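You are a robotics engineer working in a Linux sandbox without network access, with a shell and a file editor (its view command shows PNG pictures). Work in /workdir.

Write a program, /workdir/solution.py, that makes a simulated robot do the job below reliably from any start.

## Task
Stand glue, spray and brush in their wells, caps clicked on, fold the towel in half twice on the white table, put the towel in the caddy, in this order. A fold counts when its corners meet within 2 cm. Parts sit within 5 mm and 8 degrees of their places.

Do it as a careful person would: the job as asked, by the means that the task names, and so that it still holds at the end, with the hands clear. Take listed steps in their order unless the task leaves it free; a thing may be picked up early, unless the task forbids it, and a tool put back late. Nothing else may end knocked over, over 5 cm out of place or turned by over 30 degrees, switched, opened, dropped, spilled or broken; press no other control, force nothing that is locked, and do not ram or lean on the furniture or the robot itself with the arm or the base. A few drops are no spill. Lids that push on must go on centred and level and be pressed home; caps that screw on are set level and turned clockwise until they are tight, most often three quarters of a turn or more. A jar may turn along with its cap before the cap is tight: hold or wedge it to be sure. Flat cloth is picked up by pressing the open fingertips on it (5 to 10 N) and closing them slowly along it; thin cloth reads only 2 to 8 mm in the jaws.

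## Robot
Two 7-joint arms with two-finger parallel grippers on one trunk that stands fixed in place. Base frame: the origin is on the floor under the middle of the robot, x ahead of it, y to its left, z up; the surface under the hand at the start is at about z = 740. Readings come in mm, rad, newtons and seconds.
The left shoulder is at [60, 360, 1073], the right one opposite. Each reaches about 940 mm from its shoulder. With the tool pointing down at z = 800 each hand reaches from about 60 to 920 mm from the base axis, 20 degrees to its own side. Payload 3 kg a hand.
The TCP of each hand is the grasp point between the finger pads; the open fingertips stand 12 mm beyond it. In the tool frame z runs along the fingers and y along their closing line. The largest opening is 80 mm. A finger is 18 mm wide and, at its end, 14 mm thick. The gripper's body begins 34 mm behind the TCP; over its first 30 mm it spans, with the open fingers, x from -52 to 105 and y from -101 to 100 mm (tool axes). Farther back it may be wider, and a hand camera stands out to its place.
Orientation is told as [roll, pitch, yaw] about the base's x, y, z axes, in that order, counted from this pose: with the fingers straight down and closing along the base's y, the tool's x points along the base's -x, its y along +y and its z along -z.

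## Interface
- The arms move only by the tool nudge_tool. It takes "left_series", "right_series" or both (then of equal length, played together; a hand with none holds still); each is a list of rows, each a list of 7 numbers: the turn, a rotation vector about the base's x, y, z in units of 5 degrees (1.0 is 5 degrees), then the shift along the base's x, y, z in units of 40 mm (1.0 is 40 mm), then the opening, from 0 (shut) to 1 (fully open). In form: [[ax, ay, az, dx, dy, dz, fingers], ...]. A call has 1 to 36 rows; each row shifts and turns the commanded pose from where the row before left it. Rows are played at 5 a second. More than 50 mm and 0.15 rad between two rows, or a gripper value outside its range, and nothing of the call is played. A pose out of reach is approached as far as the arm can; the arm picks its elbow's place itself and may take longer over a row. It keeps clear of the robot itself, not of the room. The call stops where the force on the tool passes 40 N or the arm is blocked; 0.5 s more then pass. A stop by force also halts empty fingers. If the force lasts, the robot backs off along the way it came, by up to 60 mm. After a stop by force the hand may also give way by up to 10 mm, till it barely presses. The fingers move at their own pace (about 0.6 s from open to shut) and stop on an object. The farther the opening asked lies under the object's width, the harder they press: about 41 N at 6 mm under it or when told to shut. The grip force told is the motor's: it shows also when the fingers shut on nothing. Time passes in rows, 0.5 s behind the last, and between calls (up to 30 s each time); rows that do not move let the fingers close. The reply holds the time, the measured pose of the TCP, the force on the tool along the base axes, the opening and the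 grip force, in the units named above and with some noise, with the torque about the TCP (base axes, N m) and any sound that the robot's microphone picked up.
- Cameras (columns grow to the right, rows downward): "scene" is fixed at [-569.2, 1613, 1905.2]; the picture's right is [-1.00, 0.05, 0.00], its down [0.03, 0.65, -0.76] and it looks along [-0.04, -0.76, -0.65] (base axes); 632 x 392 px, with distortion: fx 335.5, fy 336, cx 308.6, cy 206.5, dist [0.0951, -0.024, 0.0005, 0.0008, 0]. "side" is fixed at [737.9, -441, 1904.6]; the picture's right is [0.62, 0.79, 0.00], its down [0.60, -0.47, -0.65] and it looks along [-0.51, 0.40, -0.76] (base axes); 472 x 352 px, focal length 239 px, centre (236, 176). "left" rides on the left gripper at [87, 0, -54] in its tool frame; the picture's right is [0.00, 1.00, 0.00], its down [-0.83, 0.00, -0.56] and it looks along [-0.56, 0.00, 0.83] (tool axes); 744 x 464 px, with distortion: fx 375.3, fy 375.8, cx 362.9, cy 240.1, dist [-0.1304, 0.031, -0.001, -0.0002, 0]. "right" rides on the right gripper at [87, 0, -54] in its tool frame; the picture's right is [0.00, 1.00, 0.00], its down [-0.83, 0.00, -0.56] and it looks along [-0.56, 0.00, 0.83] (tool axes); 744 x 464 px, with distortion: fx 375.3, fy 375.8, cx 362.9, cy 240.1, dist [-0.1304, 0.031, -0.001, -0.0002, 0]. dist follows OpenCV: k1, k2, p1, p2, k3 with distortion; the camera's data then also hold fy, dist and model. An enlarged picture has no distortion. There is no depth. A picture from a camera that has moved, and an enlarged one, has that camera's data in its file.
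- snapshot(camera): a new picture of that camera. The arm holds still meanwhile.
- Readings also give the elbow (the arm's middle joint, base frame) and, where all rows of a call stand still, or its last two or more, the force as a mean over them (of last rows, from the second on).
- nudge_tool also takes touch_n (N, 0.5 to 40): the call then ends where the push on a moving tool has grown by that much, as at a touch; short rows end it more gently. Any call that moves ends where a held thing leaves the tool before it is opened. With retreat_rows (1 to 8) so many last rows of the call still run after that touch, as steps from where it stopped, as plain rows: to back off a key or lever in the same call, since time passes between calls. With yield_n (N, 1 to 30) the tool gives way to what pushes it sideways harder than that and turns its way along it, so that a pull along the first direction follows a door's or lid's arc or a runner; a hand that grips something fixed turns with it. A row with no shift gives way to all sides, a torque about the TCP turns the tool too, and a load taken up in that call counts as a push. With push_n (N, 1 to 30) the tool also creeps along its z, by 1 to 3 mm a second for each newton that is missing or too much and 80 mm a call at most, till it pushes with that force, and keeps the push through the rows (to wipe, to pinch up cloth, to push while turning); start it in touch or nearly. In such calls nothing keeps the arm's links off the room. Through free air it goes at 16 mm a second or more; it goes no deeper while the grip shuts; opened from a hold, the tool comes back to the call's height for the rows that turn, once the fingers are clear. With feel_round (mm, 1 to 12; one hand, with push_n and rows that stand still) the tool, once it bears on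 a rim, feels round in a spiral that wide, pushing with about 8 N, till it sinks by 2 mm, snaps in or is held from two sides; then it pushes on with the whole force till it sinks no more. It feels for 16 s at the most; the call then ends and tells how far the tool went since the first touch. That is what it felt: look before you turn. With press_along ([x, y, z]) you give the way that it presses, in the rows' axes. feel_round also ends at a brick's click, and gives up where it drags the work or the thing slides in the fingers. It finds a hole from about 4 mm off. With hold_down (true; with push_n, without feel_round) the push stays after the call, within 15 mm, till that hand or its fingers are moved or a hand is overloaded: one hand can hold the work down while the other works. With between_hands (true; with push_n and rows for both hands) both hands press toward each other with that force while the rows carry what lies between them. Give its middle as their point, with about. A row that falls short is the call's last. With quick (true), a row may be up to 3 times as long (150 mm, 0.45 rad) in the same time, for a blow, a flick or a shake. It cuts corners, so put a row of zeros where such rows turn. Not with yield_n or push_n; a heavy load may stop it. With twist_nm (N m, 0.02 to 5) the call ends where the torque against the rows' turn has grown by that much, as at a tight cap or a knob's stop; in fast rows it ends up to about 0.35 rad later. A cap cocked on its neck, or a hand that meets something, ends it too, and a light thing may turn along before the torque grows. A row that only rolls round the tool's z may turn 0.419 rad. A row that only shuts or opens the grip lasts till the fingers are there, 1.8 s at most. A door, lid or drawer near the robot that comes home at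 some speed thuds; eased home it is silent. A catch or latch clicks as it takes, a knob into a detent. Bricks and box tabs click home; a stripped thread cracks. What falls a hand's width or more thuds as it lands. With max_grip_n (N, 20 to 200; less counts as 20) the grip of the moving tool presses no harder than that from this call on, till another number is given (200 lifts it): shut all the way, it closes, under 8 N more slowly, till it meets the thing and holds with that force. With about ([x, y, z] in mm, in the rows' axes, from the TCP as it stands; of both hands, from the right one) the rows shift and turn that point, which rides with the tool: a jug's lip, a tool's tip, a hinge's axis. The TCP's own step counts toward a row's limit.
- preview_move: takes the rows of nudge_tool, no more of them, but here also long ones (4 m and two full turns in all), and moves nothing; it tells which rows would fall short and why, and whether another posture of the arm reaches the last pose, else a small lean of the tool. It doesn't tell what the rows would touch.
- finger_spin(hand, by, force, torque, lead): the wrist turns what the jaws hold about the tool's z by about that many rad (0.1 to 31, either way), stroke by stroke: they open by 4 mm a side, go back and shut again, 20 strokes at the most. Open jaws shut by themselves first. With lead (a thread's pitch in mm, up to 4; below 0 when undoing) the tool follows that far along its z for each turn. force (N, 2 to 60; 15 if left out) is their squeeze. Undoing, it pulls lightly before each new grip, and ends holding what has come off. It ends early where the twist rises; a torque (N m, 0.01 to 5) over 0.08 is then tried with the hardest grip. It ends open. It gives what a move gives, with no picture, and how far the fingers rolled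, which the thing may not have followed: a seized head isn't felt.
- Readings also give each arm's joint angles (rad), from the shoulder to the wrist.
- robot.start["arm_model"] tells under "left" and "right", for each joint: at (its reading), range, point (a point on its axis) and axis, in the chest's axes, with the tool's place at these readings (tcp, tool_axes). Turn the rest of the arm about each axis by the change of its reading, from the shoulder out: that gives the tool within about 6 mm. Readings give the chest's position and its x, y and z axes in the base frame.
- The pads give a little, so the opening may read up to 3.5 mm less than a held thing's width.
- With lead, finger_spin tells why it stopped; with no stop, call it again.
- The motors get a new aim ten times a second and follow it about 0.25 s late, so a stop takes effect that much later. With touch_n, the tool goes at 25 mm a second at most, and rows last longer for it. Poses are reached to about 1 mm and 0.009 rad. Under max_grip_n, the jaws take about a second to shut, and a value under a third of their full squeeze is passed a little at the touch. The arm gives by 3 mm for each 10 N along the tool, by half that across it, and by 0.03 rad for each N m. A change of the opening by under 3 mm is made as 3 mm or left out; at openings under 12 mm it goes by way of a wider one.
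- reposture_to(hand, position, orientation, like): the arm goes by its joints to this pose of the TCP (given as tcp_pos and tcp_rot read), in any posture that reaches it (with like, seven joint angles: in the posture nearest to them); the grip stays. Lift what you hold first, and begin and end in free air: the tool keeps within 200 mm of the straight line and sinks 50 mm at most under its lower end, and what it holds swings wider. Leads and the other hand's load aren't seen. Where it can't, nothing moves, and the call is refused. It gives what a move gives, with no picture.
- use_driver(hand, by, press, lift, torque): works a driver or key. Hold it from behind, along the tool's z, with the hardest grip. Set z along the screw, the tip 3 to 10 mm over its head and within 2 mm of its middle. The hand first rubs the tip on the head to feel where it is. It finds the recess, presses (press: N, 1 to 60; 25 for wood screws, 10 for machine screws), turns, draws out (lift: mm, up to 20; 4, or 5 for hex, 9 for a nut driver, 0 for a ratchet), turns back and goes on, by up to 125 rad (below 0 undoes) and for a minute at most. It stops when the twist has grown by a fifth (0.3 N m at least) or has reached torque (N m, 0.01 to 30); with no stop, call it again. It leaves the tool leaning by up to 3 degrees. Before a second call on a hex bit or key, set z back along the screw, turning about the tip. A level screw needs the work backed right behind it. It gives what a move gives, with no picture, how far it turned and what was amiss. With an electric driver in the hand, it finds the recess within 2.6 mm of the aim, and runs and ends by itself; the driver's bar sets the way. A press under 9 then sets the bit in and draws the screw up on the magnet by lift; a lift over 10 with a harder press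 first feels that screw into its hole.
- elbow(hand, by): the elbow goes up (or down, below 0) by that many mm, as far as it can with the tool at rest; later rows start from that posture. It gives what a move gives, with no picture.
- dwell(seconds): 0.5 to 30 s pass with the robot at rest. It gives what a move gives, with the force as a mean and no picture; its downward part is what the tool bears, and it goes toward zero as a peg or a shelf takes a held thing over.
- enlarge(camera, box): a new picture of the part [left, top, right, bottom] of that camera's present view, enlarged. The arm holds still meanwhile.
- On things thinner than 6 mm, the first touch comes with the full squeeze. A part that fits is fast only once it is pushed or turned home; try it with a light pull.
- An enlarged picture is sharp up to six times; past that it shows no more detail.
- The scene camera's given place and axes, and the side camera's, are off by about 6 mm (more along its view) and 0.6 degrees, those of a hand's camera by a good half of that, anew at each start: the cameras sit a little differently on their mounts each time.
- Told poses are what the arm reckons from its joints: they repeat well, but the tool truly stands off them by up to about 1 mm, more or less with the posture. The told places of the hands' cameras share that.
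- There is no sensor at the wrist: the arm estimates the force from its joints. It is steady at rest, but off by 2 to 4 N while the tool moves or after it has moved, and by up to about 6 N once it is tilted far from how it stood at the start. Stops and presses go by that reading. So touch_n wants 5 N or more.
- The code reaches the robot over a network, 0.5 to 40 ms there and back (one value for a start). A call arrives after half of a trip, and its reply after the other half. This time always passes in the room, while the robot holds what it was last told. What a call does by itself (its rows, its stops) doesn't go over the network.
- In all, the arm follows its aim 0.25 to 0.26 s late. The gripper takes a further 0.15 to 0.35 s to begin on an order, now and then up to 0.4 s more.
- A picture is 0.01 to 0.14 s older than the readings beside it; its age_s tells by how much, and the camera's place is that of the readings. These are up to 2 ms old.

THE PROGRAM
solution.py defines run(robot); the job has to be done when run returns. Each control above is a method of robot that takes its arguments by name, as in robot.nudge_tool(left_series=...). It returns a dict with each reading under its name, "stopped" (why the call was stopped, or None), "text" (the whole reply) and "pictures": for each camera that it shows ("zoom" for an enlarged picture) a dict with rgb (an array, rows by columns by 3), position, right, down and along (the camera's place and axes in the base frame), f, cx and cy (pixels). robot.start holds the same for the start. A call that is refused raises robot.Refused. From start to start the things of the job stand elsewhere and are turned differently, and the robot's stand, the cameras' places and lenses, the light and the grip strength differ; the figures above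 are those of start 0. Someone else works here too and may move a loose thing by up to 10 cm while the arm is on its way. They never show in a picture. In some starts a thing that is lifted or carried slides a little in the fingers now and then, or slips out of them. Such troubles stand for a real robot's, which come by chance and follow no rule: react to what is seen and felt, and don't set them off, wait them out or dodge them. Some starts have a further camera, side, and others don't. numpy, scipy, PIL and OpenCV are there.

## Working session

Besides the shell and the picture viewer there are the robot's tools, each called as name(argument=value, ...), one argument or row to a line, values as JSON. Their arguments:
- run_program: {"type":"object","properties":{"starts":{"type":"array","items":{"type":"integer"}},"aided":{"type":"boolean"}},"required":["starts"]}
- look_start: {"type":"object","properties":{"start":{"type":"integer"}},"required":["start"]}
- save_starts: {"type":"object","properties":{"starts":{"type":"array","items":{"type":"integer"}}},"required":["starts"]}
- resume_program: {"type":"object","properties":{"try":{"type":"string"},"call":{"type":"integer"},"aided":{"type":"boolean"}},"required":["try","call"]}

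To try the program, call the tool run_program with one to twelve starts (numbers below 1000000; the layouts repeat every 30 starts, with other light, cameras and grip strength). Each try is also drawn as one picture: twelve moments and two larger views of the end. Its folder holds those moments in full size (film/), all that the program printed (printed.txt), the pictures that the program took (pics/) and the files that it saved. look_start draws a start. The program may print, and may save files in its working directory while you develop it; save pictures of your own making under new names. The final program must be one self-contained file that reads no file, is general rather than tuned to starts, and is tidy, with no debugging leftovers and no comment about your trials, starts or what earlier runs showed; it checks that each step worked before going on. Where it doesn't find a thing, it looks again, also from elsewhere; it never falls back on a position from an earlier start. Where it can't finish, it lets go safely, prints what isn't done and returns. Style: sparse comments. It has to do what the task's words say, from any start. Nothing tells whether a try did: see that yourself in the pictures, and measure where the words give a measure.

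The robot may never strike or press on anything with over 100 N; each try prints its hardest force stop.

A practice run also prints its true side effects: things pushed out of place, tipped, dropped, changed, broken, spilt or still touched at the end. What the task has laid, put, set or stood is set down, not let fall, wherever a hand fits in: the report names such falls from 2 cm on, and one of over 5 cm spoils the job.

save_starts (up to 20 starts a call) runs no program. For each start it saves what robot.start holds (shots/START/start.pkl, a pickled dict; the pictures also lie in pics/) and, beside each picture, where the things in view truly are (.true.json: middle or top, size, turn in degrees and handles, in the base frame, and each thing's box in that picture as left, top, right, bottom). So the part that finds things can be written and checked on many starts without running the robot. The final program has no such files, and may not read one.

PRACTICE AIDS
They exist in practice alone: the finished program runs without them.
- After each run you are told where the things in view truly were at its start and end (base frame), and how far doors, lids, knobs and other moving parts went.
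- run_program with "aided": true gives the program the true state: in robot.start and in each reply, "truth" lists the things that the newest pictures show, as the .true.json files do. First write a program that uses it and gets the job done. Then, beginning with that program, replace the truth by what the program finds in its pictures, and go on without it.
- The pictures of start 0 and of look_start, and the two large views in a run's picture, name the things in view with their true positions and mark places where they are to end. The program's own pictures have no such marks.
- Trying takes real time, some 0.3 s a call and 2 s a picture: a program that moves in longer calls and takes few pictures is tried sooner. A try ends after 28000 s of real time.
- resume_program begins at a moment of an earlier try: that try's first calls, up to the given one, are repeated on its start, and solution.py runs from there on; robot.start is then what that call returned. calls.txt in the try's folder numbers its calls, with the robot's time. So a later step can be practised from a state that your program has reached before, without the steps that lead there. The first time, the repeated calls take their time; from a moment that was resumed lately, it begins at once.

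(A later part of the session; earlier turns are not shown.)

```bash
cd /workdir; cat src/b_view.py; cat src/c_things.py
```

```text
# ---------------------------------------------------------------- pictures

class View:
    """A picture with its camera model."""

    def __init__(self, picture):
        self.rgb = np.ascontiguousarray(picture["rgb"][..., :3], dtype=np.uint8)
        self.told = (vec(*picture["position"]),
                     Rotation.from_matrix(np.array([picture[k] for k in ("right", "down", "along")]).T).as_matrix())
        self.eye, self.axes = self.told
        self.lens = np.array([[picture["f"], 0, picture["cx"]], [0, picture.get("fy", picture["f"]), picture["cy"]], [0, 0, 1]])
        self.dist = vec(*picture.get("dist", [0] * 5))
        self.open = np.ones(self.rgb.shape[:2], bool)
        self.image = balanced(self.rgb)
        self.tones = tones(self.image)

    def mask_fingers(self, p, axes, opening):
        gap = max(opening / 2 - 2.5, 0)
        (left, v), (right, _) = self.project(p + np.array([[11, -gap, 13], [11, gap, 13]]) @ axes.T).astype(int)
        self.open[max(v - 4, 0):, :left + 1] = self.open[max(v - 4, 0):, right:] = False

    def mount(self, error):
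        """Applies a mounting error: a shift and a small turn in the camera's own axes."""
        eye, axes = self.told
        self.eye = eye + axes @ error[:3]
        self.axes = axes @ Rotation.from_rotvec(error[3:6]).as_matrix()
        return self

    def project(self, points):
        q = (np.asarray(points, float) - self.eye) @ self.axes
        depth = np.maximum(q[..., 2], 1e-3)
        x, y = np.clip(q[..., 0] / depth, -2, 2), np.clip(q[..., 1] / depth, -2, 2)
        k1, k2, p1, p2, k3 = self.dist
        r = x * x + y * y
        gain = 1 + r * (k1 + r * (k2 + r * k3))
        u = x * gain + 2 * p1 * x * y + p2 * (r + 2 * x * x)
        v = y * gain + p1 * (r + 2 * y * y) + 2 * p2 * x * y
        return np.stack([self.lens[0, 0] * u + self.lens[0, 2], self.lens[1, 1] * v + self.lens[1, 2]], -1)

    def rays(self, pixels):
        pixels = np.asarray(pixels, float).reshape(-1, 1, 2)
        flat = cv2.undistortPointsIter(pixels, self.lens, self.dist, None, None, (cv2.TERM_CRITERIA_COUNT, 20, 0))
        return np.c_[flat.reshape(-1, 2), np.ones(len(flat))] @ self.axes.T

    def on_level(self, pixels, z):
        rays = self.rays(pixels)
        return self.eye + rays * ((z - self.eye[2]) / rays[:, 2:])

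    def sample(self, image, points, outside=0):
        uv = self.project(points).astype(np.float32)
        return cv2.remap(image, uv[..., 0], uv[..., 1], cv2.INTER_LINEAR, borderValue=outside)

    def edges(self, pixels, normals, reach, hidden=None, rising=False):
        """The sharpest edge near each pixel along its normal, and whether there is one."""
        steps = np.arange(-reach - 2, reach + 2.01, 0.25)
        grid = (pixels[:, None] + normals[:, None] * steps[:, None]).astype(np.float32)
        profile = cv2.remap(np.sqrt(self.image), grid[..., 0], grid[..., 1], cv2.INTER_CUBIC)
        slope = 4 * ndimage.gaussian_filter1d(profile, 3, axis=1, order=1)[:, 8:-8]
        sharp = slope.sum(2) / 3 ** 0.5 if rising else np.linalg.norm(slope, axis=2)
        best = sharp.argmax(1)
        clear = (self.open if hidden is None else self.open & ~hidden).astype(np.uint8)
        seen = cv2.remap(clear, grid[..., 0], grid[..., 1], cv2.INTER_NEAREST).all(1)
        found = seen & (best > 0) & (best < sharp.shape[1] - 1) & (sharp.max(1) > 0.025)
        return pixels + normals * steps[8:-8][best][:, None], found, seen


class Chart:
    """A level grid on the table: rows run along x, columns along y."""

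    def __init__(self, low, high, cell):
        self.low, self.cell = vec(*low[:2]), cell
        self.x, self.y = np.meshgrid(np.arange(low[0], high[0], cell), np.arange(low[1], high[1], cell), indexing="ij")

    def points(self, z):
        return np.dstack([self.x, self.y, np.full(self.x.shape, z)])

    def place(self, contour):
        return self.low + self.cell * np.asarray(contour, float).reshape(-1, 2)[:, ::-1]

    def index(self, places):
        return np.round((np.asarray(places)[..., :2] - self.low) / self.cell).astype(int)


def balanced(rgb):
    """The picture with its bright, dull parts (the table) made neutral grey of level 1."""
    image = rgb.astype(np.float32)
    top, low = image.max(2), image.min(2)
    dull = (top - low < 0.3 * top) & (top < 250)
    if dull.sum() < 500:
        return image / 160
    bright = dull & (top >= np.percentile(top[dull], 55))
    return image / np.median(image[bright], axis=0)


def tones(image):
    """Masks of the colours that matter."""
    r, g, b = np.moveaxis(cv2.GaussianBlur(image, (0, 0), 0.7), -1, 0) + 0.01
    top, low = np.maximum.reduce([r, g, b]), np.minimum.reduce([r, g, b])
    return {
        "blue": (b > 1.45 * r) & (b > 1.2 * g) & (g > 1.1 * r),
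        "purple": (r > 1.06 * g) & (b > 1.35 * g) & (b > 1.1 * r),
        "green": (g > 1.5 * r) & (g > 0.95 * b),
        "red": (r > 1.9 * g) & (r > 1.6 * b) & (g < 1.2 * b),
        "yellow": (g > 1.3 * b) & (g > 0.55 * r) & (g < 1.1 * r),
        "orange": (b < 0.62 * r) & (g < 0.74 * r) & (g - b > 0.05 * r),
        "white": (low > 0.72 * top) & (top > 0.3),
    }


def blobs(mask, least):
    count, labels, stats, _ = cv2.connectedComponentsWithStats(mask.astype(np.uint8), connectivity=4)
    order = sorted(range(1, count), key=lambda k: -stats[k, cv2.CC_STAT_AREA])
    return [labels == k for k in order if stats[k, cv2.CC_STAT_AREA] >= least]


def outline(mask):
    contours, _ = cv2.findContours(mask.astype(np.uint8), cv2.RETR_EXTERNAL, cv2.CHAIN_APPROX_NONE)
    return max(contours, key=len).reshape(-1, 2)


# ---------------------------------------------------------------- the caddy

FLOOR, RIM, BLOCK = 744.0, 762.0, 772.0
WELLS = {"glue": (-70.0, 143.0, 13.5), "spray": (0.0, 143.0, 17.0), "brush": (70.0, 143.0, 10.4)}


def caddy_edges():
    """Points on the caddy's upper edges, their dark-to-bright normals, and which belong to wells."""
    rays = np.array([toward(a) for a in range(0, 360, 9)])
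    points = [vec(x, y, BLOCK) + r * rays for x, y, r in WELLS.values()]
    normals = [rays] * 3
    sides = [((-100, 170, BLOCK), (100, 170, BLOCK), 90, 30), ((-100, -110, RIM), (100, -110, RIM), -90, 20)]
    for x, out in ((110, 0), (-110, 180)):
        sides += [((x, 112, BLOCK), (x, 164, BLOCK), out, 10), ((x, -100, RIM), (x, 90, RIM), out, 20)]
    for a, b, out, count in sides:
        points.append(np.linspace(a, b, count))
        normals.append(np.tile(toward(out), (count, 1)))
    points = np.vstack(points)
    return points, np.vstack(normals), np.arange(len(points)) < 3 * len(rays)


class Caddy:
    """The caddy at x, y (the middle of its tray) and yaw; a fourth value lifts it."""

    POINTS, NORMALS, IN_WELL = caddy_edges()

    def __init__(self, pose):
        self.pose = vec(*pose[:3])
        self.origin, self.axes = vec(pose[0], pose[1], pose[3] if len(pose) > 3 else 0), turn(UP, pose[2])
        self.points, self.normals = self.place(self.POINTS), self.NORMALS @ self.axes.T

    def place(self, local):
        return np.asarray(local, float) @ self.axes.T + self.origin

    def well(self, name):
        return self.place((*WELLS[name][:2], FLOOR))

    def level(self, points, margin=0.0):
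        """Height of the caddy or the table under the points."""
        x, y, _ = np.moveaxis((points - self.origin) @ self.axes, -1, 0)
        inside = (abs(x) < 110 + margin) & (abs(y - 30) < 140 + margin)
        return np.select([~inside, y > 106 - margin, np.maximum(abs(x), abs(y)) > 104 - margin], [TABLE, BLOCK, RIM], FLOOR)

    def contrast(self, view, light, gap):
        rise = [view.sample(light, (self.points + d * self.normals)[None], np.nan)[0] for d in (-gap, gap)]
        return float(np.nan_to_num(np.clip(rise[1] - rise[0], -0.2, 0.7)).mean())

    def snapped(self, view):
        """The pose nearby that suits this picture best, as a first guess for its edges."""
        light = np.where(view.open, np.log(view.image.mean(2) + 0.05), np.nan).astype(np.float32)
        pose = vec(*self.pose, 0)
        for gap, steps in ((8, (4, 4, 2, 4)), (4, (2, 2, 1, 4)), (1.5, (1, 1, 0.5, 2))):
            pose, value = climb(lambda q: Caddy(q).contrast(view, light, gap), pose, steps, 2)
        return Caddy(pose), value

    def observe(self, view, reach, hidden=None):
        pixels = view.project(self.points)
        along = view.project(self.points + np.cross(UP, self.normals)) - pixels
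        normals = along[:, ::-1] * (1, -1) / (np.linalg.norm(along, axis=1, keepdims=True) + 1e-9)
        normals *= np.sign(np.sum(normals * (view.project(self.points + self.normals) - pixels), 1))[:, None]
        edges, found, seen = view.edges(pixels, normals, reach, hidden, rising=True)
        skyline = self.IN_WELL | (np.sum((view.eye - self.points) * self.normals, 1) < 0)
        return edges, normals, found & skyline, seen & skyline

    def misfit(self, view, observed):
        edges, normals, found, _ = observed
        return np.sum((view.project(self.points) - edges) * normals, 1)[found]

    def refined(self, view):
        """The caddy as this picture has it, or None if it isn't about here."""
        caddy = self.snapped(view)[0]
        for reach in (5, 3, 2):
            observed = caddy.observe(view, reach)
            fit = least_squares(lambda q: np.r_[Caddy(q).misfit(view, observed), 0.05 * (q - caddy.pose)], caddy.pose,
                                loss="cauchy", f_scale=0.2 * reach)
            caddy = Caddy(fit.x)
        good = np.sum(abs(caddy.misfit(view, observed)) < 1.2)
        return caddy if good > max(25, 0.3 * observed[3].sum()) else None

    def centred(self, view, name, hidden):
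        """The caddy shifted so that one well fits a close picture, or None if the well isn't there."""
        caddy, own = self, np.arange(len(self.points)) // 40 == list(WELLS).index(name)
        for reach in (8, 4, 2):
            edges, normals, found, seen = caddy.observe(view, reach, hidden)
            observed = edges, normals, found & own, seen
            fit = least_squares(lambda d: np.r_[Caddy(caddy.pose + (*d, 0)).misfit(view, observed), 0.3 * d], (0.0, 0.0),
                                loss="soft_l1", f_scale=0.2 * reach)
            caddy = Caddy(caddy.pose + (*fit.x, 0))
        good = np.sum(abs(caddy.misfit(view, observed)) < 1.2)
        log('  well', good, np.sum(seen & own), (caddy.pose - self.pose).round(1))
        return caddy if good >= max(10, 0.6 * np.sum(seen & own)) else None


def find_caddy(view):
    chart = Chart((100, -700), (950, 800), 2.0)
    blue = view.sample((view.tones["blue"] & view.open).astype(np.uint8), chart.points(RIM))
    for blob in blobs(cv2.morphologyEx(blue, cv2.MORPH_CLOSE, np.ones((5, 5))), 4000)[:2]:
        middle, _, angle = cv2.minAreaRect(chart.place(outline(blob)).astype(np.float32))
        guesses = [Caddy((*(middle - 30 * toward(yaw + 90)[:2]), yaw)) for yaw in angle + np.arange(0, 360, 90)]
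        caddy, value = max((guess.snapped(view) for guess in guesses), key=lambda t: t[1])
        if value > 0.3:
            return caddy
    return None


def calibrate(views, caddy):
    """The mounting error of a hand's camera and the caddy's pose from several views of it, or None."""
    mount, posture = vec(2.2, 2.2, 3.5, 0.0035, 0.0035, 0.0035), vec(0.5, 0.5, 0.5, 0.0015, 0.0015, 0.0015)
    guesses = [caddy.snapped(view)[0] for view in views]
    q = np.r_[guesses[0].pose, np.zeros(6 + 6 * len(views))]
    for reach in (4, 3, 2):
        observed = [guess.observe(view, reach) for guess, view in zip(guesses, views)]

        def misfit(z):
            model, slack = Caddy(z[:3]), z[9:].reshape(-1, 6)
            return np.concatenate([model.misfit(view.mount(z[3:9] * mount + own * posture), seen)
                                   for view, own, seen in zip(views, slack, observed)])

        q = least_squares(lambda z: np.r_[np.arcsinh(misfit(z) / 0.3) * 0.5, z[3:]], q).x
        errors = misfit(q)
        guesses = [Caddy(q[:3])] * len(views)
    if np.sum(abs(errors) < 1.0) < 0.65 * sum(seen[3].sum() for seen in observed):
        return None
    return q[3:9] * mount, guesses[0]


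# ---------------------------------------------------------------- loose things

def drum(radius, low, high):
    return np.array([at(radius * toward(a), z) for z in (low, high) for a in range(0, 360, 10)])


def slab(width, depth, low, high):
    return np.array(list(itertools.product((-width / 2, width / 2), (-depth / 2, depth / 2), (low, high))), float)


# Convex parts stacked along z from the foot; the longest one gives a thing its colour.
PARTS = {
    "glue": [("white", drum(13, 1.4, 8.2)), ("purple", drum(13.35, 8.2, 61.5)), ("white", drum(13, 61.5, 64)),
             ("white", drum(10.6, 64, 77)), ("white", drum(9, 77, 83.5))],
    "spray": [("white", drum(16.5, 1.4, 8)), ("green", drum(16.85, 8, 65.4)), ("white", drum(16.5, 65.4, 70)),
              ("white", drum(13.5, 70, 81.4)), ("white", drum(7, 81.4, 96))],
    "brush": [("red", slab(15, 15.2, 0, 75)), ("red", slab(15.2, 29.6, 75, 86.7)), ("yellow", slab(11.5, 26.5, 86.7, 103))],
    "glue cap": [("purple", drum(13, 0, 26.8))],
    "spray cap": [("green", drum(16.4, 0, 32))],
}
SHOULDERS = {"glue": 64.0, "spray": 70.0}


class Thing:
    """A loose thing with its foot at p; the third of its axes runs up through it."""

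    def __init__(self, name, p, axes=None, parts=None):
        self.name, self.p, self.axes = name, p, np.eye(3) if axes is None else axes
        self.parts = parts or PARTS[name]
        self.colour, body = max(self.parts, key=lambda part: np.ptp(part[1][:, 2]))
        self.radius, self.middle = body[:, 1].max(), body[:, 2].mean()
        self.height = self.parts[-1][1][:, 2].max()

    def place(self, local):
        return np.asarray(local, float) @ self.axes.T + self.p

    def lean(self):
        return math.degrees(math.acos(np.clip(self.axes[2, 2], -1, 1)))

    def moved(self, by, pivot):
        spin = spun(by[3:])
        return Thing(self.name, pivot + by[:3] + spin @ (self.p - pivot), spin @ self.axes, self.parts)

    def carried(self, start, end):
        """Where it is once the hand that holds it has gone from one pose to another."""
        return self.moved(np.r_[end[0] - start[0], twist(start[1], end[1])], start[0])

    def discs(self):
        """Level discs (x, y, top, radius) that cover it from above."""
        rows = []
        for _, corners in self.parts:
            radius = np.hypot(corners[:, 0], corners[:, 1]).max()
            for z in np.linspace(corners[:, 2].min(), corners[:, 2].max(), 2 + int(np.ptp(corners[:, 2]) / 8)):
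                rows.append([*self.place((0, 0, z)) + UP * radius * math.sin(math.radians(self.lean())), radius])
        return np.array(rows)

    def hulls(self, view):
        """Colour, corners and their pixels for each part's outline, from the farthest part to the nearest."""
        eye = (view.eye - self.p) @ self.axes[:, 2]
        hulls = []
        for colour, corners in sorted(self.parts, key=lambda part: -max(part[1][:, 2].min() - eye, eye - part[1][:, 2].max())):
            pixels = view.project(self.place(corners))
            keep = cv2.convexHull(pixels.astype(np.float32), returnPoints=False)[:, 0]
            hulls.append((colour, corners[keep], pixels[keep]))
        return hulls

    def paint(self, view, hulls=None):
        """Each pixel's part, counted from 1 in the order of the hulls."""
        canvas = np.zeros(view.open.shape, np.uint8)
        for k, (_, _, pixels) in enumerate(hulls or self.hulls(view)):
            cv2.fillConvexPoly(canvas, np.round(16 * pixels).astype(np.int32), k + 1, shift=4)
        return canvas

    def match(self, view, hidden):
        """How many pixels speak for this pose, less those against it, and how many could."""
        hulls = self.hulls(view)
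        canvas = self.paint(view, hulls)
        u, v, w, h = cv2.boundingRect(canvas)
        box = np.s_[v:v + h, u:u + w]
        canvas = canvas[box] * (view.open[box] & ~hidden[box])
        score = most = 0.0
        # A glossy label loses its colour when it is seen along its length.
        facing = norm(np.cross(unit(view.eye - self.place((0, 0, self.middle))), self.axes[:, 2]))
        sure = np.clip(2.5 * facing - 0.6, 0.1, 1) if self.name in ("glue", "spray") else 1.0
        for k, (colour, _, _) in enumerate(hulls):
            hits = view.tones[colour][box][canvas == k + 1]
            gain, loss = {"white": (0.5, 0.7), "yellow": (1.0, 0.3)}.get(colour, (1.0, sure))
            score += gain * hits.sum() - loss * (~hits).sum()
            most += gain * (hits.sum() + min(loss / gain, 1) * (~hits).sum())
        return score, most

    def contour(self, view):
        """Own points, pixels and outward normals along the visible borders between colours."""
        hulls = self.hulls(view)
        canvas = self.paint(view, hulls)
        colours = np.array([""] + [hull[0] for hull in hulls])
        points, normals = [], []
        for k, (colour, corners, pixels) in enumerate(hulls):
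            for a, b, pa, pb in zip(corners, np.roll(corners, -1, 0), pixels, np.roll(pixels, -1, 0)):
                count = max(1, round(norm(pb - pa) / 4))
                normal = unit((pb - pa)[::-1] * (1, -1))
                normal *= np.sign(normal @ (pa - pixels.mean(0)))
                for f in (np.arange(count) + 0.5) / count:
                    inner, outer = (np.round(pa + f * (pb - pa) + d * normal).astype(int)[::-1] for d in (-1.5, 2))
                    if all((0 <= i).all() and (i < canvas.shape).all() for i in (inner, outer)):
                        beside = canvas[tuple(outer)]
                        if canvas[tuple(inner)] == k + 1 and beside <= k and colours[beside] != colour:
                            points.append(a + f * (b - a))
                            normals.append(normal)
        return np.reshape(points, (-1, 3)), np.reshape(normals, (-1, 2))

    def refined(self, view, moves, pivot, hidden=None, span=(-1, 200)):
        """The pose that fits the edges within a span of its height; each of the moves is a likely shift and turn."""
        q = np.zeros(len(moves))
        for reach in (5, 3, 2):
            now = self.moved(q @ moves, pivot)
            points, normals = now.contour(view)
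            within = (points[:, 2] > span[0]) & (points[:, 2] < span[1])
            if within.sum() < 8:
                break
            points, normals = points[within], normals[within]
            edges, found, _ = view.edges(view.project(now.place(points)), normals, reach, hidden)
            weight = 2 * math.sqrt(15 / max(found.sum(), 15))

            def misfit(z):
                pixels = view.project(self.moved(z @ moves, pivot).place(points))
                return np.r_[weight * np.arcsinh(np.sum((pixels - edges) * normals, 1)[found]), z]

            q = least_squares(misfit, q).x
        return self.moved(q @ moves, pivot)


def agreement(thing, views, hidden):
    score, most = np.sum([thing.match(view, mask) for view, mask in zip(views, hidden)], 0)
    return score / max(most, 150)


def covered(view, things):
    mask = np.zeros(view.open.shape, np.uint8)
    for thing in things:
        mask |= thing.paint(view)
    return cv2.dilate(mask, np.ones((5, 5))) > 0


def stowed(name, caddy, capped=False, yaw=0.0):
    """What shows of a thing that stands in its well."""
    parts = [(colour, np.maximum(corners, (-99, -99, BLOCK - FLOOR))) for colour, corners in PARTS[name]
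             if corners[:, 2].max() > BLOCK - FLOOR and not (capped and corners[:, 2].max() > SHOULDERS[name])]
    if capped:
        parts += [(colour, corners + SHOULDERS[name] * UP) for colour, corners in PARTS[name + " cap"]]
    return Thing(name, caddy.well(name), turn(UP, yaw), parts)


def resting(name, caddy, q):
    """A thing whose coloured middle is over q: upright, or lying with its top toward q[2]."""
    thing = Thing(name, at(q, 0))
    ground = float(caddy.level(thing.p))
    if len(q) == 2:
        sunk = name in WELLS and any(norm(at(caddy.well(w), 0) - thing.p) < 6 for w in WELLS)
        return Thing(name, at(q, FLOOR if sunk else ground))
    along = toward(q[2])
    ground = TABLE if ground == TABLE else FLOOR
    return Thing(name, at(q, ground + thing.radius) - thing.middle * along,
                 np.column_stack([UP, np.cross(along, UP), along]))


def find_thing(name, views, caddy, others):
    """The resting pose that suits the views best, or None."""
    hidden = [covered(view, others) for view in views]
    model = Thing(name, np.zeros(3))

    def score(q):
        thing = resting(name, caddy, q)
        return sum(thing.match(view, mask)[0] for view, mask in zip(views, hidden))

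    starts = []
    for view, mask in zip(views, hidden):
        for blob in blobs(view.tones[model.colour] & view.open & ~mask, 120)[:6]:
            pixel = np.argwhere(blob).mean(0)[::-1]
            upright, flat = (view.on_level(pixel, FLOOR + z)[0, :2] for z in (model.middle, model.radius))
            if norm(flat - caddy.pose[:2]) < 450:
                along = max(range(0, 360, 15), key=lambda a: score([*flat, a]))
                for a in (along, along + 180):
                    starts.append(max(([*flat + d * toward(a)[:2], a] for d in range(-20, 21, 5)), key=score))
                starts += [upright] * (name != "brush")
    fits = [climb(score, q, (4, 4, 10)[:len(q)], 3) for q in sorted(starts, key=score)[-6:]]
    if not fits:
        return None
    q, _ = max(fits, key=lambda fit: fit[1] * (1.04 if len(fit[0]) == 2 else 1))
    thing = resting(name, caddy, q)
    return thing if agreement(thing, views, hidden) > 0.45 else None
```

```bash
cd /workdir; cat src/d_stow.py
```

```text
# ---------------------------------------------------------------- glue, spray, brush and caps

ORDER = ("glue", "spray", "brush", "glue cap", "spray cap")
GRIP_HEIGHT = {"glue": 55.0, "spray": 66.0, "brush": 62.0, "glue cap": 21.0, "spray cap": 26.0}


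def hand_points(opening):
    """Points on the skin of the fingers, gripper, camera and wrist, in the tool's axes."""
    near = opening / 2
    boxes = [(-32, 32, -101, 101, -105, -34), (-53, -30, -19, 19, -82, -43), (30, 105, -22, 22, -80, -40), (-50, 50, -50, 50, -260, -105)]
    for s in (-1, 1):
        boxes += [(-9, 9, s * near, s * (near + 14), -10, TIP), (-11, 11, s * near, s * (near + 27), -34, -10)]
    points = []
    for box in boxes:
        lines = [np.linspace(a, b, 2 + int(abs(b - a) / 14)) for a, b in zip(box[::2], box[1::2])]
        grid = np.stack(np.meshgrid(*lines, indexing="ij"), -1)
        skin = np.ones(grid.shape[:3], bool)
        skin[1:-1, 1:-1, 1:-1] = False
        points.append(grid[skin])
    return np.vstack(points)


class Stower:
    def __init__(self, rig):
        self.rig, self.caddy, self.hand = rig, None, "left"
        self.done, self.loose, self.calibrated = set(), {}, set()

    # ------------------------------------------------------------ looking

    def use(self, h):
        if h != self.hand:
            self.rig.park(self.hand)
            self.hand = h
        if h not in self.calibrated:
            self.calibrate()

    def vantages(self, target, wishes):
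        """Pictures of a place, for each wish (yaw, tilt, distance) from as near that yaw as the arm allows."""
        rig, h, views, used = self.rig, self.hand, [], []
        for yaw, tilt, distance in wishes:
            for change in (0, -30, 30, -60, 60, -90, -120, 90):
                axes = tool(SIDE[h] * (yaw + change), tilt)
                p = target - distance * axes @ vec(-0.45, 0, 0.89) - axes @ LENS
                fresh = all(abs(yaw + change - a) > 50 or tilt != b for a, b in used)
                if fresh and 300 < norm((p - shoulder(h))[:2]) < 760 and rig.reaches(h, rig.route(h, rig.aim[h], (p, axes), 910)):
                    rig.travel(h, p, axes, FULL)
                    views.append(rig.look(h))
                    used.append((yaw + change, tilt))
                    break
        return views

    def seek_caddy(self):
        rig, h = self.rig, self.hand
        for x, y in ((470, 180), (540, 380), (500, -50), (620, 200), (400, 450), (500, -300)):
            for view in self.vantages(vec(x, y, TABLE), [(0, 28, 500)]):
                self.caddy = find_caddy(view)
                if self.caddy:
                    return
        raise Failed("the caddy was not found")

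    def calibrate(self):
        for _ in range(3):
            if not self.caddy:
                self.seek_caddy()
            views = self.vantages(self.caddy.place((0, 40, FLOOR)), [(0, 28, 330), (0, 0, 320), (-90, 0, 320)])
            result = calibrate(views, self.caddy) if len(views) > 1 else None
            if result:
                self.rig.mount[self.hand], self.caddy = result
                self.calibrated.add(self.hand)
                return
            self.caddy = None
        raise Failed("the caddy could not be measured")

    def standing(self):
        return {name: stowed(name, self.caddy, name + " cap" in self.done) for name in WELLS if name in self.done}

    def survey(self, attempt=0):
        """Finds the caddy again, checks what is stowed and finds what is loose."""
        for _ in range(3):
            yaw = -40 * (attempt % 3)
            views = self.vantages(self.caddy.place((0, 40, BLOCK)), [(yaw, 0, 330 + 50 * attempt), (yaw - 75, 0, 330 + 50 * attempt)])
            fits = [self.caddy.refined(view) for view in views]
            if fits and all(fits) and norm(fits[0].pose[:2] - fits[-1].pose[:2]) < 5:
                break
            self.seek_caddy()
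        else:
            raise Failed("the caddy could not be measured")
        self.caddy = Caddy(np.mean([fit.pose for fit in fits], 0))
        blank = [np.zeros_like(view.open) for view in views]
        for name in WELLS:
            yaws = range(0, 180, 15) if name == "brush" else [0]
            options = {(): 0.35, (name,): max(agreement(stowed(name, self.caddy, False, yaw), views, blank) for yaw in yaws)}
            if name in SHOULDERS:
                options[name, name + " cap"] = agreement(stowed(name, self.caddy, True), views, blank)
            log('  stowed?', name, np.round(list(options.values()), 2))
            self.done = self.done - {name, name + " cap"} | set(max(options, key=options.get))
        self.loose = {}
        for name in ORDER:
            if name not in self.done:
                thing = find_thing(name, views, self.caddy, self.others())
                if thing:
                    self.loose[name] = thing
                log('  found', name, thing and (thing.place((0, 0, thing.height / 2)).round(1), round(thing.lean())))

    def others(self, but=None):
        return [thing for name, thing in (self.standing() | self.loose).items() if name != but]

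    # ------------------------------------------------------------ planning

    def headroom(self, points, things, margin=3.0):
        """How far the points stay above the table, the caddy and the things."""
        points = points[points[:, 2] < 900]
        if not len(points):
            return 50.0
        under = self.caddy.level(points, margin)
        if things:
            discs = np.vstack([thing.discs() for thing in things])
            over = np.linalg.norm(points[:, None, :2] - discs[:, :2], axis=2) < discs[:, 3] + margin + 5
            under = np.maximum(under, (over * discs[:, 2]).max(1))
        return float((points[:, 2] - under).min())

    def room(self, pose, opening, things, margin=3.0):
        return self.headroom(pose[0] + hand_points(opening) @ pose[1].T, things, margin)

    def grasp(self, thing, axes):
        """The hand's place for a grip on the thing with these axes."""
        p = thing.place((0, 0, GRIP_HEIGHT[thing.name]))
        if thing.lean() > 45:
            lowest = (hand_points(0)[:, 2] > -11) * (hand_points(0) @ axes[2])
            rise = max(0, thing.p[2] - thing.radius + 2 - lowest.min() - p[2])
            p = p - axes[:, 2] * rise / -axes[2, 2]
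        return p, axes

    def goal(self, name):
        """Where the thing's foot ends, and how far above that it first meets something."""
        if name in WELLS:
            return self.caddy.well(name), BLOCK - FLOOR
        bottle = self.standing()[name.split()[0]]
        return bottle.place((0, 0, SHOULDERS[bottle.name])), bottle.height - SHOULDERS[bottle.name]

    def options(self, thing, h):
        """Grips and the hand's poses at the goal, the most promising first."""
        foot, _ = self.goal(thing.name)
        jaw = 2 * thing.radius + 18
        things = self.others(thing.name)
        easy = [heading(p - shoulder(h)) - 20 * SIDE[h] for p in (thing.p, foot)]
        lying = thing.lean() > 45
        if lying:
            grips = [(0.3 * (15 + tilt), tool(heading(thing.axes[:, 2]) + 180, tilt)) for tilt in (-15, -8)]
        else:
            grips = [(abs(a) / 60, tool(easy[0] + a)) for a in range(-105, 106, 15)]
        found = []
        for cost, axes in grips:
            pick = self.grasp(thing, axes)
            rooms = [self.room(pick, jaw, things, margin) for margin in (2, 9)]
            if rooms[0] < 1:
                continue
            cost += 2 * (rooms[1] < 1)
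            yaw, tilt, _ = angles(h, *pick)
            for a in range(-180, 180, 15) if lying else range(-105, 106, 15):
                end = tool(easy[1] + a, tilt + 90 * lying)
                place = (foot + end @ axes.T @ (pick[0] - thing.p), end)
                strain = abs(wrap(easy[1] + a - heading(foot - shoulder(h)))) if lying else abs(a)
                if not lying or strain < 125:
                    found.append((cost + (abs(strain - 70) / 30 if lying else strain / 60 + abs(easy[1] + a - yaw) / 60), pick, place))
        things = [other for other in things if other.name != thing.name.split()[0]]
        for strict in (True, False):
            for _, pick, place in sorted(found, key=lambda option: option[0]):
                if (self.room(place, jaw, things, 9) > 5) == strict and self.room(place, jaw, things) > 2:
                    yield pick, place

    def plan(self, thing):
        rig = self.rig
        for h in (self.hand, OTHER[self.hand]):
            for pick, place in itertools.islice(self.options(thing, h), 14):
                poses = rig.route(h, rig.aim[h], pick, 910) + rig.route(h, pick, place, 910)
                if rig.reaches(h, poses):
                    return h, pick, place
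        raise Failed(f"no way to take the {thing.name} to its place")

    # ------------------------------------------------------------ handling

    def pose(self):
        return self.rig.pos(self.hand), self.rig.axes(self.hand)

    def take(self, thing, pick):
        """Looks once more from just above, grips, and returns the thing as it is held."""
        rig, h, name = self.rig, self.hand, thing.name
        rise = thing.discs()[:, 2].max() + TIP + 22 - pick[0][2]
        rig.travel(h, pick[0] + max(rise, 50) * UP, pick[1], 2 * thing.radius + 18)
        view = rig.look(h)
        hidden = covered(view, self.others(name))
        moves = np.diag([3, 3, 0, 0, 0, 0.05 * (thing.lean() > 45)])
        seen = thing.refined(view, moves, thing.place((0, 0, thing.middle)), hidden)
        log('  pre', name, (seen.p - thing.p).round(1), round(agreement(seen, [view], [hidden]), 2))
        if agreement(seen, [view], [hidden]) < 0.5:
            raise Failed(f"the {name} is no longer where it was seen")
        p, axes = self.grasp(seen, seen.axes @ thing.axes.T @ pick[1])
        rig.move(h, at(p, seen.discs()[:, 2].max() + TIP + 6), axes, speed=80)
        if rig.move(h, p + rig.aim[h][0] - rig.pos(h), touch_n=8):
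            raise Failed(f"the fingers met something beside the {name}")
        rig.grip(h, 0)
        if not self.holds(seen):
            raise Failed(f"the fingers missed the {name}")
        view = rig.look(h)
        return self.by_foot(seen.refined(view, self.play_in_hand(3, 0.03, 0.008), self.pose()[0]), view)

    def holds(self, thing):
        return -4 < self.rig.width(self.hand) - 2 * thing.radius < 2.5

    def play_in_hand(self, level, upward, swing):
        """The shifts and turns that are likely for a thing between the pads."""
        axes = self.pose()[1]
        moves = np.zeros((4, 6))
        moves[:3, :3] = 1.5 * axes[:, 1], level * unit(np.cross(axes[:, 1], UP)), upward * UP
        moves[3, 3:] = swing * axes[:, 1]
        return moves

    def by_foot(self, held, view):
        return held.refined(view, np.c_[held.axes[:, :2].T, np.zeros((2, 3))], held.p, span=(-1, 12))

    def gauge(self, held, view):
        """The held thing as it sits in the fingers now."""
        if not self.holds(held):
            raise Failed(f"the {held.name} slipped out")
        pivot, blank = self.pose()[0], np.zeros_like(view.open)
        moves = self.play_in_hand(1, 1, math.radians(1))[1:]
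        sunk = BLOCK - held.p[2] + 15 if held.name in WELLS else -1

        def score(q):
            return held.moved(q @ moves, pivot).match(view, blank)[0] * (1 - 0.003 * (abs(q[0]) + abs(q[2])))

        start = max((vec(0, -d, 0) for d in range(0, 26, 2)), key=score)
        now = held.moved(climb(score, start, (2, 2, 4), 2)[0] @ moves, pivot)
        now = now.refined(view, self.play_in_hand(1, 3, 0.03), pivot, span=(sunk, 200))
        log('  gauge', (now.p - held.p).round(1), round(np.degrees(norm(twist(held.axes, now.axes))), 1), round(agreement(now, [view], [blank]), 2))
        if norm(now.p - held.p) < 3 and norm(twist(held.axes, now.axes)) < 0.06:
            return held
        log('NOTE slid', (now.p - held.p).round(0), round(np.degrees(norm(twist(held.axes, now.axes)))))
        return self.by_foot(now, view) if sunk < 0 else now

    def carry(self, held, place):
        """Takes it, as low as is safe, to where the camera sees both it and its place."""
        rig, h = self.rig, self.hand
        start = self.pose()
        things = self.others(held.name)
        body = (held.place(np.vstack([corners for _, corners in held.parts])) - start[0]) @ start[1]
        skin = np.vstack([hand_points(2 * held.radius), body])
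        p, axes = place[0] + (self.goal(held.name)[1] + 26) * UP, place[1]
        if axes[2, 2] > -0.7:
            p = max((p + d * axes[:, 1] - 65 * at(axes[:, 2], 0) for d in (-55, 55)),
                    key=lambda q: self.headroom(q + skin @ axes.T, things, 15))
        for height in np.arange(max(start[0][2] + 15, p[2]), 950, 10):
            poses = rig.route(h, start, (p, axes), height)
            steps = [(a[0] + f * (b[0] - a[0]), spun(f * twist(a[1], b[1])) @ a[1])
                     for a, b in zip(poses, poses[1:]) for f in np.linspace(0, 1, 7)]
            if all(self.headroom(q + skin @ turned.T, things, 8) > 22 for q, turned in steps) and rig.reaches(h, poses):
                break
        rig.travel(h, p, axes, height=height, speed=130, spin=0.11)
        return held.carried(start, self.pose())

    def target(self, held, view):
        """Where the held thing's foot is to end, from a close picture."""
        name = held.name
        if name in WELLS:
            caddy = self.caddy.centred(view, name, covered(view, [held, *self.others(name)]))
            if caddy is None:
                caddy = self.caddy.refined(view) or find_caddy(view)
                log('NOTE no well', caddy and (caddy.pose - self.caddy.pose).round(1))
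            self.caddy = caddy or self.caddy
            return self.caddy.well(name)
        bottle = self.standing()[name.split()[0]]
        hidden = covered(view, [held])
        seen = bottle.refined(view, np.diag([1.5, 1.5, 0, 0, 0, 0]), bottle.p, hidden, span=(55, 200))
        log('  bottle', (seen.p - bottle.p).round(1), round(agreement(seen, [view], [hidden]), 2))
        return seen.place((0, 0, SHOULDERS[bottle.name]))

    def steer(self, held, foot, gaps):
        """Brings the held thing upright over a place in steps, each making good the arm's lag."""
        rig, h = self.rig, self.hand
        for k, gap in enumerate(gaps):
            start = self.pose()
            spin = spun(np.cross(held.axes[:, 2], UP))
            lag = at(rig.aim[h][0] - start[0], 0) * (k > 0)
            wish = foot + gap * UP + spin @ (start[0] - held.p) + lag
            far = norm(wish - start[0]) > 30
            stop = rig.move(h, wish, spin @ (rig.aim[h][1] if k else start[1]), **({"speed": 70} if far else {"touch_n": 9}))
            held = held.carried(start, self.pose())
            if stop:
                break
        log('  off', (held.p - foot).round(1), round(held.lean(), 1))
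        return held

    def lower(self, held, foot, force):
        rig, h, start = self.rig, self.hand, self.pose()
        rig.shift(h, (foot[2] - held.p[2] - 0.3 * force) * UP, touch_n=force, speed=20 if force < 10 else 10)
        log('  left', round(held.carried(start, self.pose()).p[2] - foot[2], 1))
        return held.carried(start, self.pose())

    def seat(self, held):
        rig, h, name = self.rig, self.hand, held.name
        view = rig.look(h)
        held = self.gauge(held, view)
        tr(rig, name)
        foot, entry = self.target(held, view), self.goal(name)[1]
        show(view, [held], self.caddy, 'hover')
        clicks = rig.clicks
        held = self.lower(self.steer(held, foot, (entry + 17, entry + 9, entry + 3)), foot, 9)
        if held.p[2] > foot[2] + 4 and rig.clicks == clicks:
            view = rig.look(h)
            held = self.gauge(held, view)
            show(view, [held], self.caddy, 'stuck')
            tr(rig, name)
        if held.p[2] > foot[2] + 6 and rig.clicks == clicks:
            start = self.pose()
            rig.play([{h: (), "rows": 10}], push_n=8, feel_round=4, press_along=[0, 0, -1])
            held = held.carried(start, self.pose())
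            log('  left F', round(held.p[2] - foot[2], 1))
        for force in (14, 22, 30) if name not in WELLS else ():
            if rig.clicks == clicks:
                held = self.lower(held, foot, force)
        rig.play([{h: (None, None, 2 * held.radius + 12), "rows": 3, "slow": True}])
        rig.move(h, None, None, 2 * held.radius + 26 if name == "brush" else None)
        rig.move(h, at(rig.aim[h][0], 900), speed=100)

    def run(self):
        rig = self.rig
        rig.park("right")
        self.use("left")
        tries = dict.fromkeys(ORDER, 0)
        while True:
            self.survey()
            name = next((name for name in ORDER if name not in self.done), None)
            if name is None:
                return
            tries[name] += 1
            if tries[name] > 3:
                raise Failed(f"the {name} could not be put in place")
            log('=== ', name)
            try:
                if name not in self.loose:
                    raise Failed(f"the {name} was not found")
                thing = self.loose[name]
                h, pick, place = self.plan(thing)
                log('  plan', h, angles(h, *pick).round(), angles(h, *place).round())
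                self.use(h)
                self.seat(self.carry(self.take(thing, pick), place))
            except Failed as trouble:
                log('TROUBLE', trouble)
                tr(rig, name)
                rig.move(self.hand, None, None, min(FULL, rig.width(self.hand) + 25))
                rig.move(self.hand, at(rig.aim[self.hand][0], max(910, rig.aim[self.hand][0][2])), speed=100)
```

```bash
cd /workdir; cat dev/dbg.py dev/tw.py dev/mk.sh dev/sm.py dev/lg.sh dev/lib.py dev/mont.py dev/e13.py; echo ------; cat dev/e16.py; echo -----; cat dev/e19.py; echo ----; cat dev/e20.py
```

```text
import time as _time, pickle as _pickle
def log(*a):
    with open('log.txt', 'a') as f: print(*a, file=f)
_call = Rig.call
_N = [0]
LAST = {}
def _dbg_call(self, name, **args):
    t = _time.time()
    L = _call(self, name, **args)
    if name != 'preview_move': _N[0] += 1
    if L.get('truth'):
        LAST.update({t_['name'] + ('T' if 'top' in t_ else ''): t_ for t_ in L['truth']})
    s = '#%d %s w%.1f' % (_N[0], name, _time.time() - t)
    if 'time' in L:
        s += ' t%.1f' % L['time']
        for h in HANDS:
            if h + '_series' in args or args.get('hand') == h or name == 'dwell':
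                s += ' | %s %s r%s F%s w%.1f g%.0f' % (h[0].upper(), L[h + '_tcp_pos'], np.round(np.degrees(L[h + '_tcp_rot'])).astype(int).tolist(), L[h + '_wrist_force'], L[h + '_gripper_width'], L[h + '_grip_force'])
        known = ('stops so far', 'time', 'left_', 'right_', 'chest', 'left joints allow', 'right joints allow')
        extra = [l for l in L['text'].split('\n') if not l.startswith(known)]
        if extra: s += ' !! ' + ' / '.join(extra)
    elif name == 'preview_move':
        s += ' ' + L['text']
    else:
        s += ' ' + str(args)
    log(s)
    return L
Rig.call = _dbg_call
def corners(rig, cam='scene', fresh=True):
    if fresh: rig.call('snapshot', camera=cam)
    t = LAST.get('towel')
    if t is None: return None
    log('   own', [[int(v) for v in c] for c in t['own_corners']], 'open', t.get('lies_open'), 'top', t.get('top_z'), {k: v for k, v in t.items() if k not in ('own_corners', 'lies_open', 'top_z', 'name', 'corners', 'centre')})
    return np.array(t['own_corners'])
TN = {'glue': 'glue stick', 'spray': 'bed spray', 'brush': 'nozzle brush'}
def tr(g, name, fresh=True):
    if 'truth' not in g.robot.start: return
    if fresh: g.call('snapshot', camera='side' if 'side' in g.robot.start['pictures'] else 'scene')
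    t = LAST.get(TN.get(name, name)); c = LAST.get('caddyT')
    if t and c: log('   TRUE', name, t['centre'], 'tilt', t.get('tilt'), 'yaw', t.get('yaw'), '| caddy', c['top'], c['yaw'])
def show(v, things, caddy, tag):
    k = 2; im = cv2.resize(v.rgb, None, fx=k, fy=k, interpolation=cv2.INTER_CUBIC)
    for t in things:
        if t is None: continue
        pts, _ = t.contour(v)
        for p in v.project(t.place(pts)): cv2.circle(im, (int((p[0] + .5) * k), int((p[1] + .5) * k)), 1, (255, 255, 0), -1)
    if caddy:
        for p in v.project(caddy.points): cv2.circle(im, (int((p[0] + .5) * k), int((p[1] + .5) * k)), 1, (0, 255, 0), -1)
    cv2.imwrite('dbg_%03d_%s.jpg' % (_N[0], tag), im[..., ::-1])
K=[0]
def top(g, h, p, note='', height=400, yaw=0):
    R = tool(yaw, 25)
    g.travel(h, at(p, TABLE + height) - R @ LENS, R, 80, height=860)
    v = g.look(h)
    ch = Chart(vec(p[0] - 200, p[1] - 200), vec(p[0] + 200, p[1] + 200), 0.8)
    im = v.sample(v.rgb, ch.points(743)).copy()
    c = corners(g, h, False)
    for k, q in enumerate(c):
        i = ch.index(q); cv2.circle(im, (int(i[1]), int(i[0])), 4, (0, 0, 255), 1); cv2.putText(im, '%d:%d' % (k, q[2] - 740), (int(i[1]) + 5, int(i[0]) + 12 * (k % 2)), 0, 0.5, (0, 0, 255), 1)
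    cv2.putText(im, note, (150, 30), 0, 0.7, (255, 255, 0), 2)
    cv2.imwrite('top_%02d.png' % K[0], im[..., ::-1]); K[0] += 1
    return c
def pic(g, h, note=''):
    v = g.look(h); cv2.imwrite('pic_%03d_%s.png' % (_N[0], note), v.rgb[..., ::-1]); return corners(g, h, False)
def zoom(g, cam, p, size, note=''):
    v = View(g.robot.start['pictures'][cam]) if cam in g.robot.start.get('pictures', {}) else View(g.call('snapshot', camera=cam)['pictures'][cam])
    u = v.project(p); r = g.call('enlarge', camera=cam, box=[int(u[0] - size), int(u[1] - size * .7), int(u[0] + size), int(u[1] + size * .7)])
    cv2.imwrite('pic_%03d_%s.png' % (_N[0], note), r['pictures']['zoom']['rgb'][..., ::-1])
def pinch(g, grabs, jaw=30, z=751.3, steps=3):
    g.play([{h: (at(p, 800), R, jaw) for h, (p, R) in grabs.items()}, {h: (at(p, z + 11),) for h, (p, R) in grabs.items()}, {**{h: (at(p, z),) for h, (p, R) in grabs.items()}, 'speed': 30}])
    g.play([{**{h: (None, None, 0) for h in grabs}, 'rows': steps, 'slow': True}])
    g.play([{h: (g.aim[h][0] + 3 * UP, None, 0) for h in grabs}, {**{h: () for h in grabs}, 'rows': 2}])
def ends(c):
    far = c[np.argsort(-c[:, 0])[:2]]; far = far[np.argsort(-far[:, 1])]
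    near = c[np.argsort(c[:, 0])[:2]]; near = near[np.argsort(-near[:, 1])]
    return far, near, unit(at(far[0] - far[1], 0)), unit(at(near.mean(0) - far.mean(0), 0))
def nip(g, grabs, jaw=36, z=751.5):
    g.play([{h: (at(p, 800), R, jaw) for h, (p, R) in grabs.items()}, {h: (at(p, z + 11),) for h, (p, R) in grabs.items()}, {**{h: (at(p, z),) for h, (p, R) in grabs.items()}, 'speed': 30}])
    g.play([{h: (None, None, 0) for h in grabs}], max_grip_n=40)
    g.play([{h: (g.aim[h][0] + 3 * UP, None, 0) for h in grabs}, {**{h: () for h in grabs}, 'rows': 2}])
#!/bin/bash
cd /workdir; cat src/*.py dev/dbg.py $(for n in "$@"; do echo dev/$n.py; done) > solution.py; python3 -c "import ast;ast.parse(open('solution.py').read())"
import sys,glob,re
pre=sys.argv[1]
for d in sorted(glob.glob(f'/workdir/runs/{pre}_start*'),key=lambda d:int(d.split('start')[-1])):
    out=''
    for l in open(d+'/log.txt'):
        l=l.rstrip()
        if l.startswith('==='): out+='\n   '+l[4:].strip()+':'
        elif l.startswith('  plan'): out+=' '+re.sub(r'[\[\].]',' ',l[7:]).replace('left','L').replace('right','R')
        elif l.startswith('  left'): out+=' <'+l[7:]+'>'
        elif l.startswith(('TROUBLE','FAILED','NOTE')): out+=' '+l
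        elif 'heard' in l: out+=' ('+re.search(r'heard: ([^/]*)',l).group(1).strip()+')'
        if 'passed its limit' in l or 'blocked' in l or 'out of reach' in l or 'left the' in l: out+=' !!'+l.split()[0]+l.split('!!')[-1][:90]
    print(d.split('/')[-1],re.sub(r'(?<=\S) +',' ',out))
#!/bin/bash
# lg.sh start [run]: compact log
cd /workdir; d=$(ls -d runs/${2}*_start$1 | tail -1); grep -v "snapshot\|every row is in reach" $d/log.txt | sed 's/nudge_tool //; s/ w[0-9.]* t/ t/; s/; the commanded pose.*//; s/the force on the tool changed by as much as was asked/TOUCH/; s/stopped in row//' | cut -c1-${W:-220}
import sys,pickle,json,glob,time
from PIL import Image
for f in ('a_base','b_view','c_things'): exec(open('/workdir/src/%s.py'%f).read())
log=print
np.set_printoptions(precision=2,suppress=True,linewidth=170)
def loadview(png, jaw=80, mount=None):
    d=json.load(open(png[:-4]+'.json')); d['rgb']=np.array(Image.open(png).convert('RGB'))
    v=View(d)
    x=np.array([[0,1,0],[-0.83,0,-0.56],[-0.56,0,0.83]]).T; x=x/np.linalg.norm(x,axis=0)
    R=v.axes@x.T; p=v.eye-R@LENS
    if mount is not None: v.mount(mount)
    v.mask_fingers(p,R,jaw); v.tcp=(p,R)
    return v
def draw(v,things=(),caddy=None,k=2):
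    im=cv2.resize(v.rgb,None,fx=k,fy=k,interpolation=cv2.INTER_CUBIC)
    for t in things:
        if t is None: continue
        pts,_=t.contour(v)
        for p in v.project(t.place(pts)): cv2.circle(im,(int((p[0]+.5)*k),int((p[1]+.5)*k)),1,(255,255,0),-1)
    if caddy:
        for p in v.project(caddy.points): cv2.circle(im,(int((p[0]+.5)*k),int((p[1]+.5)*k)),1,(0,255,0),-1)
    return im
COL={'blue':(0,0,160),'purple':(200,0,255),'green':(0,255,0),'red':(255,0,0),'yellow':(255,255,0),'orange':(255,128,0),'white':(200,200,200)}
def toneimg(v):
    im=np.zeros_like(v.rgb)
    for k,c in COL.items(): im[v.tones[k]]=c
    im[~v.open]//=3
    return im
import sys, glob
from PIL import Image, ImageDraw
def mont(files, out, cols=2, w=None, crop=None):
    ims=[Image.open(f).convert('RGB') for f in files]
    if crop: ims=[i.crop(crop) for i in ims]
    w=w or max(i.width for i in ims)
    ims=[i.resize((w,round(i.height*w/i.width)),Image.LANCZOS) for i in ims]
    h=max(i.height for i in ims); rows=(len(ims)+cols-1)//cols
    W=Image.new('RGB',(w*cols,h*rows))
    for k,(i,f) in enumerate(zip(ims,files)):
        ImageDraw.Draw(i).text((3,2),f.split('/')[-1][:-4],fill=(255,255,0))
        W.paste(i,(w*(k%cols),h*(k//cols)))
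    W.save(out)
if __name__=='__main__':
    mont(sys.argv[4:], '/workdir/view/'+sys.argv[1]+'.png', int(sys.argv[2]), int(sys.argv[3]) or None)
def run(robot):
    g = Rig(robot)
    try: Stower(g).run()
    except Failed as e: log('FAILED', e); print('FAILED', e)
------
def run(robot):
    g = Rig(robot)
    far, near, u, back = ends(corners(g, 'right'))
    R = {'left': tool(heading(u) - 180), 'right': tool(heading(u))}
    S = {'left': far[0] - 14 * u + 5 * back, 'right': far[1] + 14 * u + 5 * back}
    g.play([{h: (at(S[h], 900), R[h], 30) for h in HANDS}])
    nip(g, {'left': (S['left'], tool(heading(u) - 180, 0, -2)), 'right': (S['right'], tool(heading(u), 0, 2))}, 36, 751)
    pic(g, 'left', 'grip'); _, near, _, _ = ends(pic(g, 'right', 'grip'))
    E = {'left': near[0] - 14 * u - 28 * back, 'right': near[1] + 14 * u - 28 * back}
    def leg(f): return {h: (at(S[h] + f * (E[h] - S[h]), 752 + 18 * f + 100 * math.sin(math.pi * f) ** 0.8),) for h in HANDS}
    g.play([leg(f) for f in (0.05, 0.15, 0.3, 0.5, 0.7, 0.85, 0.95, 0.9999)], speed=150)
    pic(g, 'left', 'end'); pic(g, 'right', 'end')
    g.play([{**{h: (None, None, 18) for h in HANDS}, 'rows': 1}])
    g.play([{h: (at(g.aim[h][0] + 15 * back, 800),) for h in HANDS}, {h: (at(g.aim[h][0], 860),) for h in HANDS}], speed=100)
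    g.travel('left', vec(450, 300, 950), tool(-90))
    c = top(g, 'right', near.mean(0) - 75 * back, 'fold1', 400, 0)
    m = c.mean(0) - 70 * back; h = 'right'
    g.travel(h, at(m, 790), tool(0), 80, height=800)
    g.play([{h: (at(m, 764),)}, {h: (at(m, 753),), 'speed': 30}])
    pic(g, h, 'press')
    e = vec(510, -200, 753)
    g.play([{h: (e, tool(90))}], speed=60, spin=0.08)
    pic(g, h, 'turned')
    g.move(h, at(e, 800), speed=60)
    top(g, 'right', e, 'turned', 400, 60)
-----
def run(robot):
    g = Rig(robot)
    c = corners(g, 'right')
    p = vec(669 - 4, -272 + 15, 0); R = tool(90, 0, 4)
    g.travel('right', at(p, 800), R, 42, height=850)
    nip(g, {'right': (p, R)}, 42)
    c = pic(g, 'right', 'grip')
    g.move('right', at(p, 765), tool(90, -12))
    q = vec(669 + 10 - 4, -125 - 18, 0); L = tool(-90, -20, -4)
    g.travel('left', at(q, 860) + (0, 60, 0), L, 42, height=860)
    pic(g, 'left', 'pre')
    nip(g, {'left': (q, L)}, 42, 754)
    c = pic(g, 'left', 'grip')
    S = {'left': q, 'right': p}; dx = c[2:, 0].mean() + 28
    E = {h: vec(dx, S[h][1] - 3, 0) for h in HANDS}
    def leg(f): return {h: (at(S[h] + f * (E[h] - S[h]), 758 + 17 * f + 100 * math.sin(math.pi * f) ** 0.8),) for h in HANDS}
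    g.play([leg(f) for f in (0.05, 0.15, 0.3)], speed=150)
    pic(g, 'left', 'mid'); pic(g, 'right', 'mid')
    g.play([leg(f) for f in (0.5, 0.7, 0.85, 0.95, 0.9999)], speed=150)
    pic(g, 'left', 'end'); pic(g, 'right', 'end')
    log(g.joints('left'), g.joints('right'), g.read['left_elbow'], g.read['right_elbow']); zoom(g, 'side', g.pos('left') + (0, -60, 200), 90, 'z')
    g.play([{**{h: (None, None, 20) for h in HANDS}, 'rows': 1}])
    g.play([{h: (at(g.aim[h][0] + (-15, 0, 0), 800),) for h in HANDS}, {h: (at(g.aim[h][0] + (0, 40 * SIDE[h], 0), 860),) for h in HANDS}], speed=100)
    g.travel('left', vec(450, 300, 950), tool(-90))
    top(g, 'right', vec(440, -200), 'fold2', 350, 0); zoom(g, 'scene', vec(440, -200, 750), 22, 'z')
----
def rel(c): return np.round(c - c.mean(0)).astype(int).tolist()
def run(robot):
    g = Rig(robot); h = 'left'
    c = corners(g, 'right'); log('REL', rel(c))
    g.travel('right', vec(420, -480, 800), tool(90, -20))
    g.move('right', vec(430, -470, 800), tool(90, -20))
    p = vec(526 - 8, -195, 0); R = tool(-90, 0, -5)
    g.travel(h, at(p, 800), R, 56, height=850)
    nip(g, {h: (p, R)}, 56, 753)
    log('REL', rel(pic(g, h, 'grip')))
    g.play([{h: (at(p + (-25, 0, 0), 800),)}, {h: (at(p + (-70, 0, 0), 870),)}, {h: (at(p + (-110, 0, 0), 930),)}], speed=100)
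    log('REL', rel(pic(g, h, 'hang'))); zoom(g, 'scene', g.pos(h) - (0, 0, 80), 25, 'z'); pic(g, 'right', 'side')
    x0 = 400
    g.play([{h: (vec(x0 - 30, -195, 900),)}, {h: (vec(x0 + 10, -195, 875),)}], speed=100)
    log('REL', rel(pic(g, 'right', 'side')))
    g.play([{h: (vec(x0 + 70, -195, 840),)}], speed=100)
    log('REL', rel(pic(g, 'right', 'side')))
    g.play([{h: (vec(x0 + 120, -195, 795),)}, {h: (vec(x0 + 140, -195, 765),)}], speed=100)
    log('REL', rel(pic(g, 'right', 'side')))
    g.play([{h: (None, None, 30)}])
    g.play([{h: (g.aim[h][0] + (10, 0, 30),)}, {h: (g.aim[h][0] + (10, 0, 100),)}], speed=100)
    pic(g, 'right', 'side')
    g.travel('left', vec(450, 300, 950), tool(-90))
    log('REL', rel(top(g, 'right', vec(470, -200), 'laid', 350, 0)))
```

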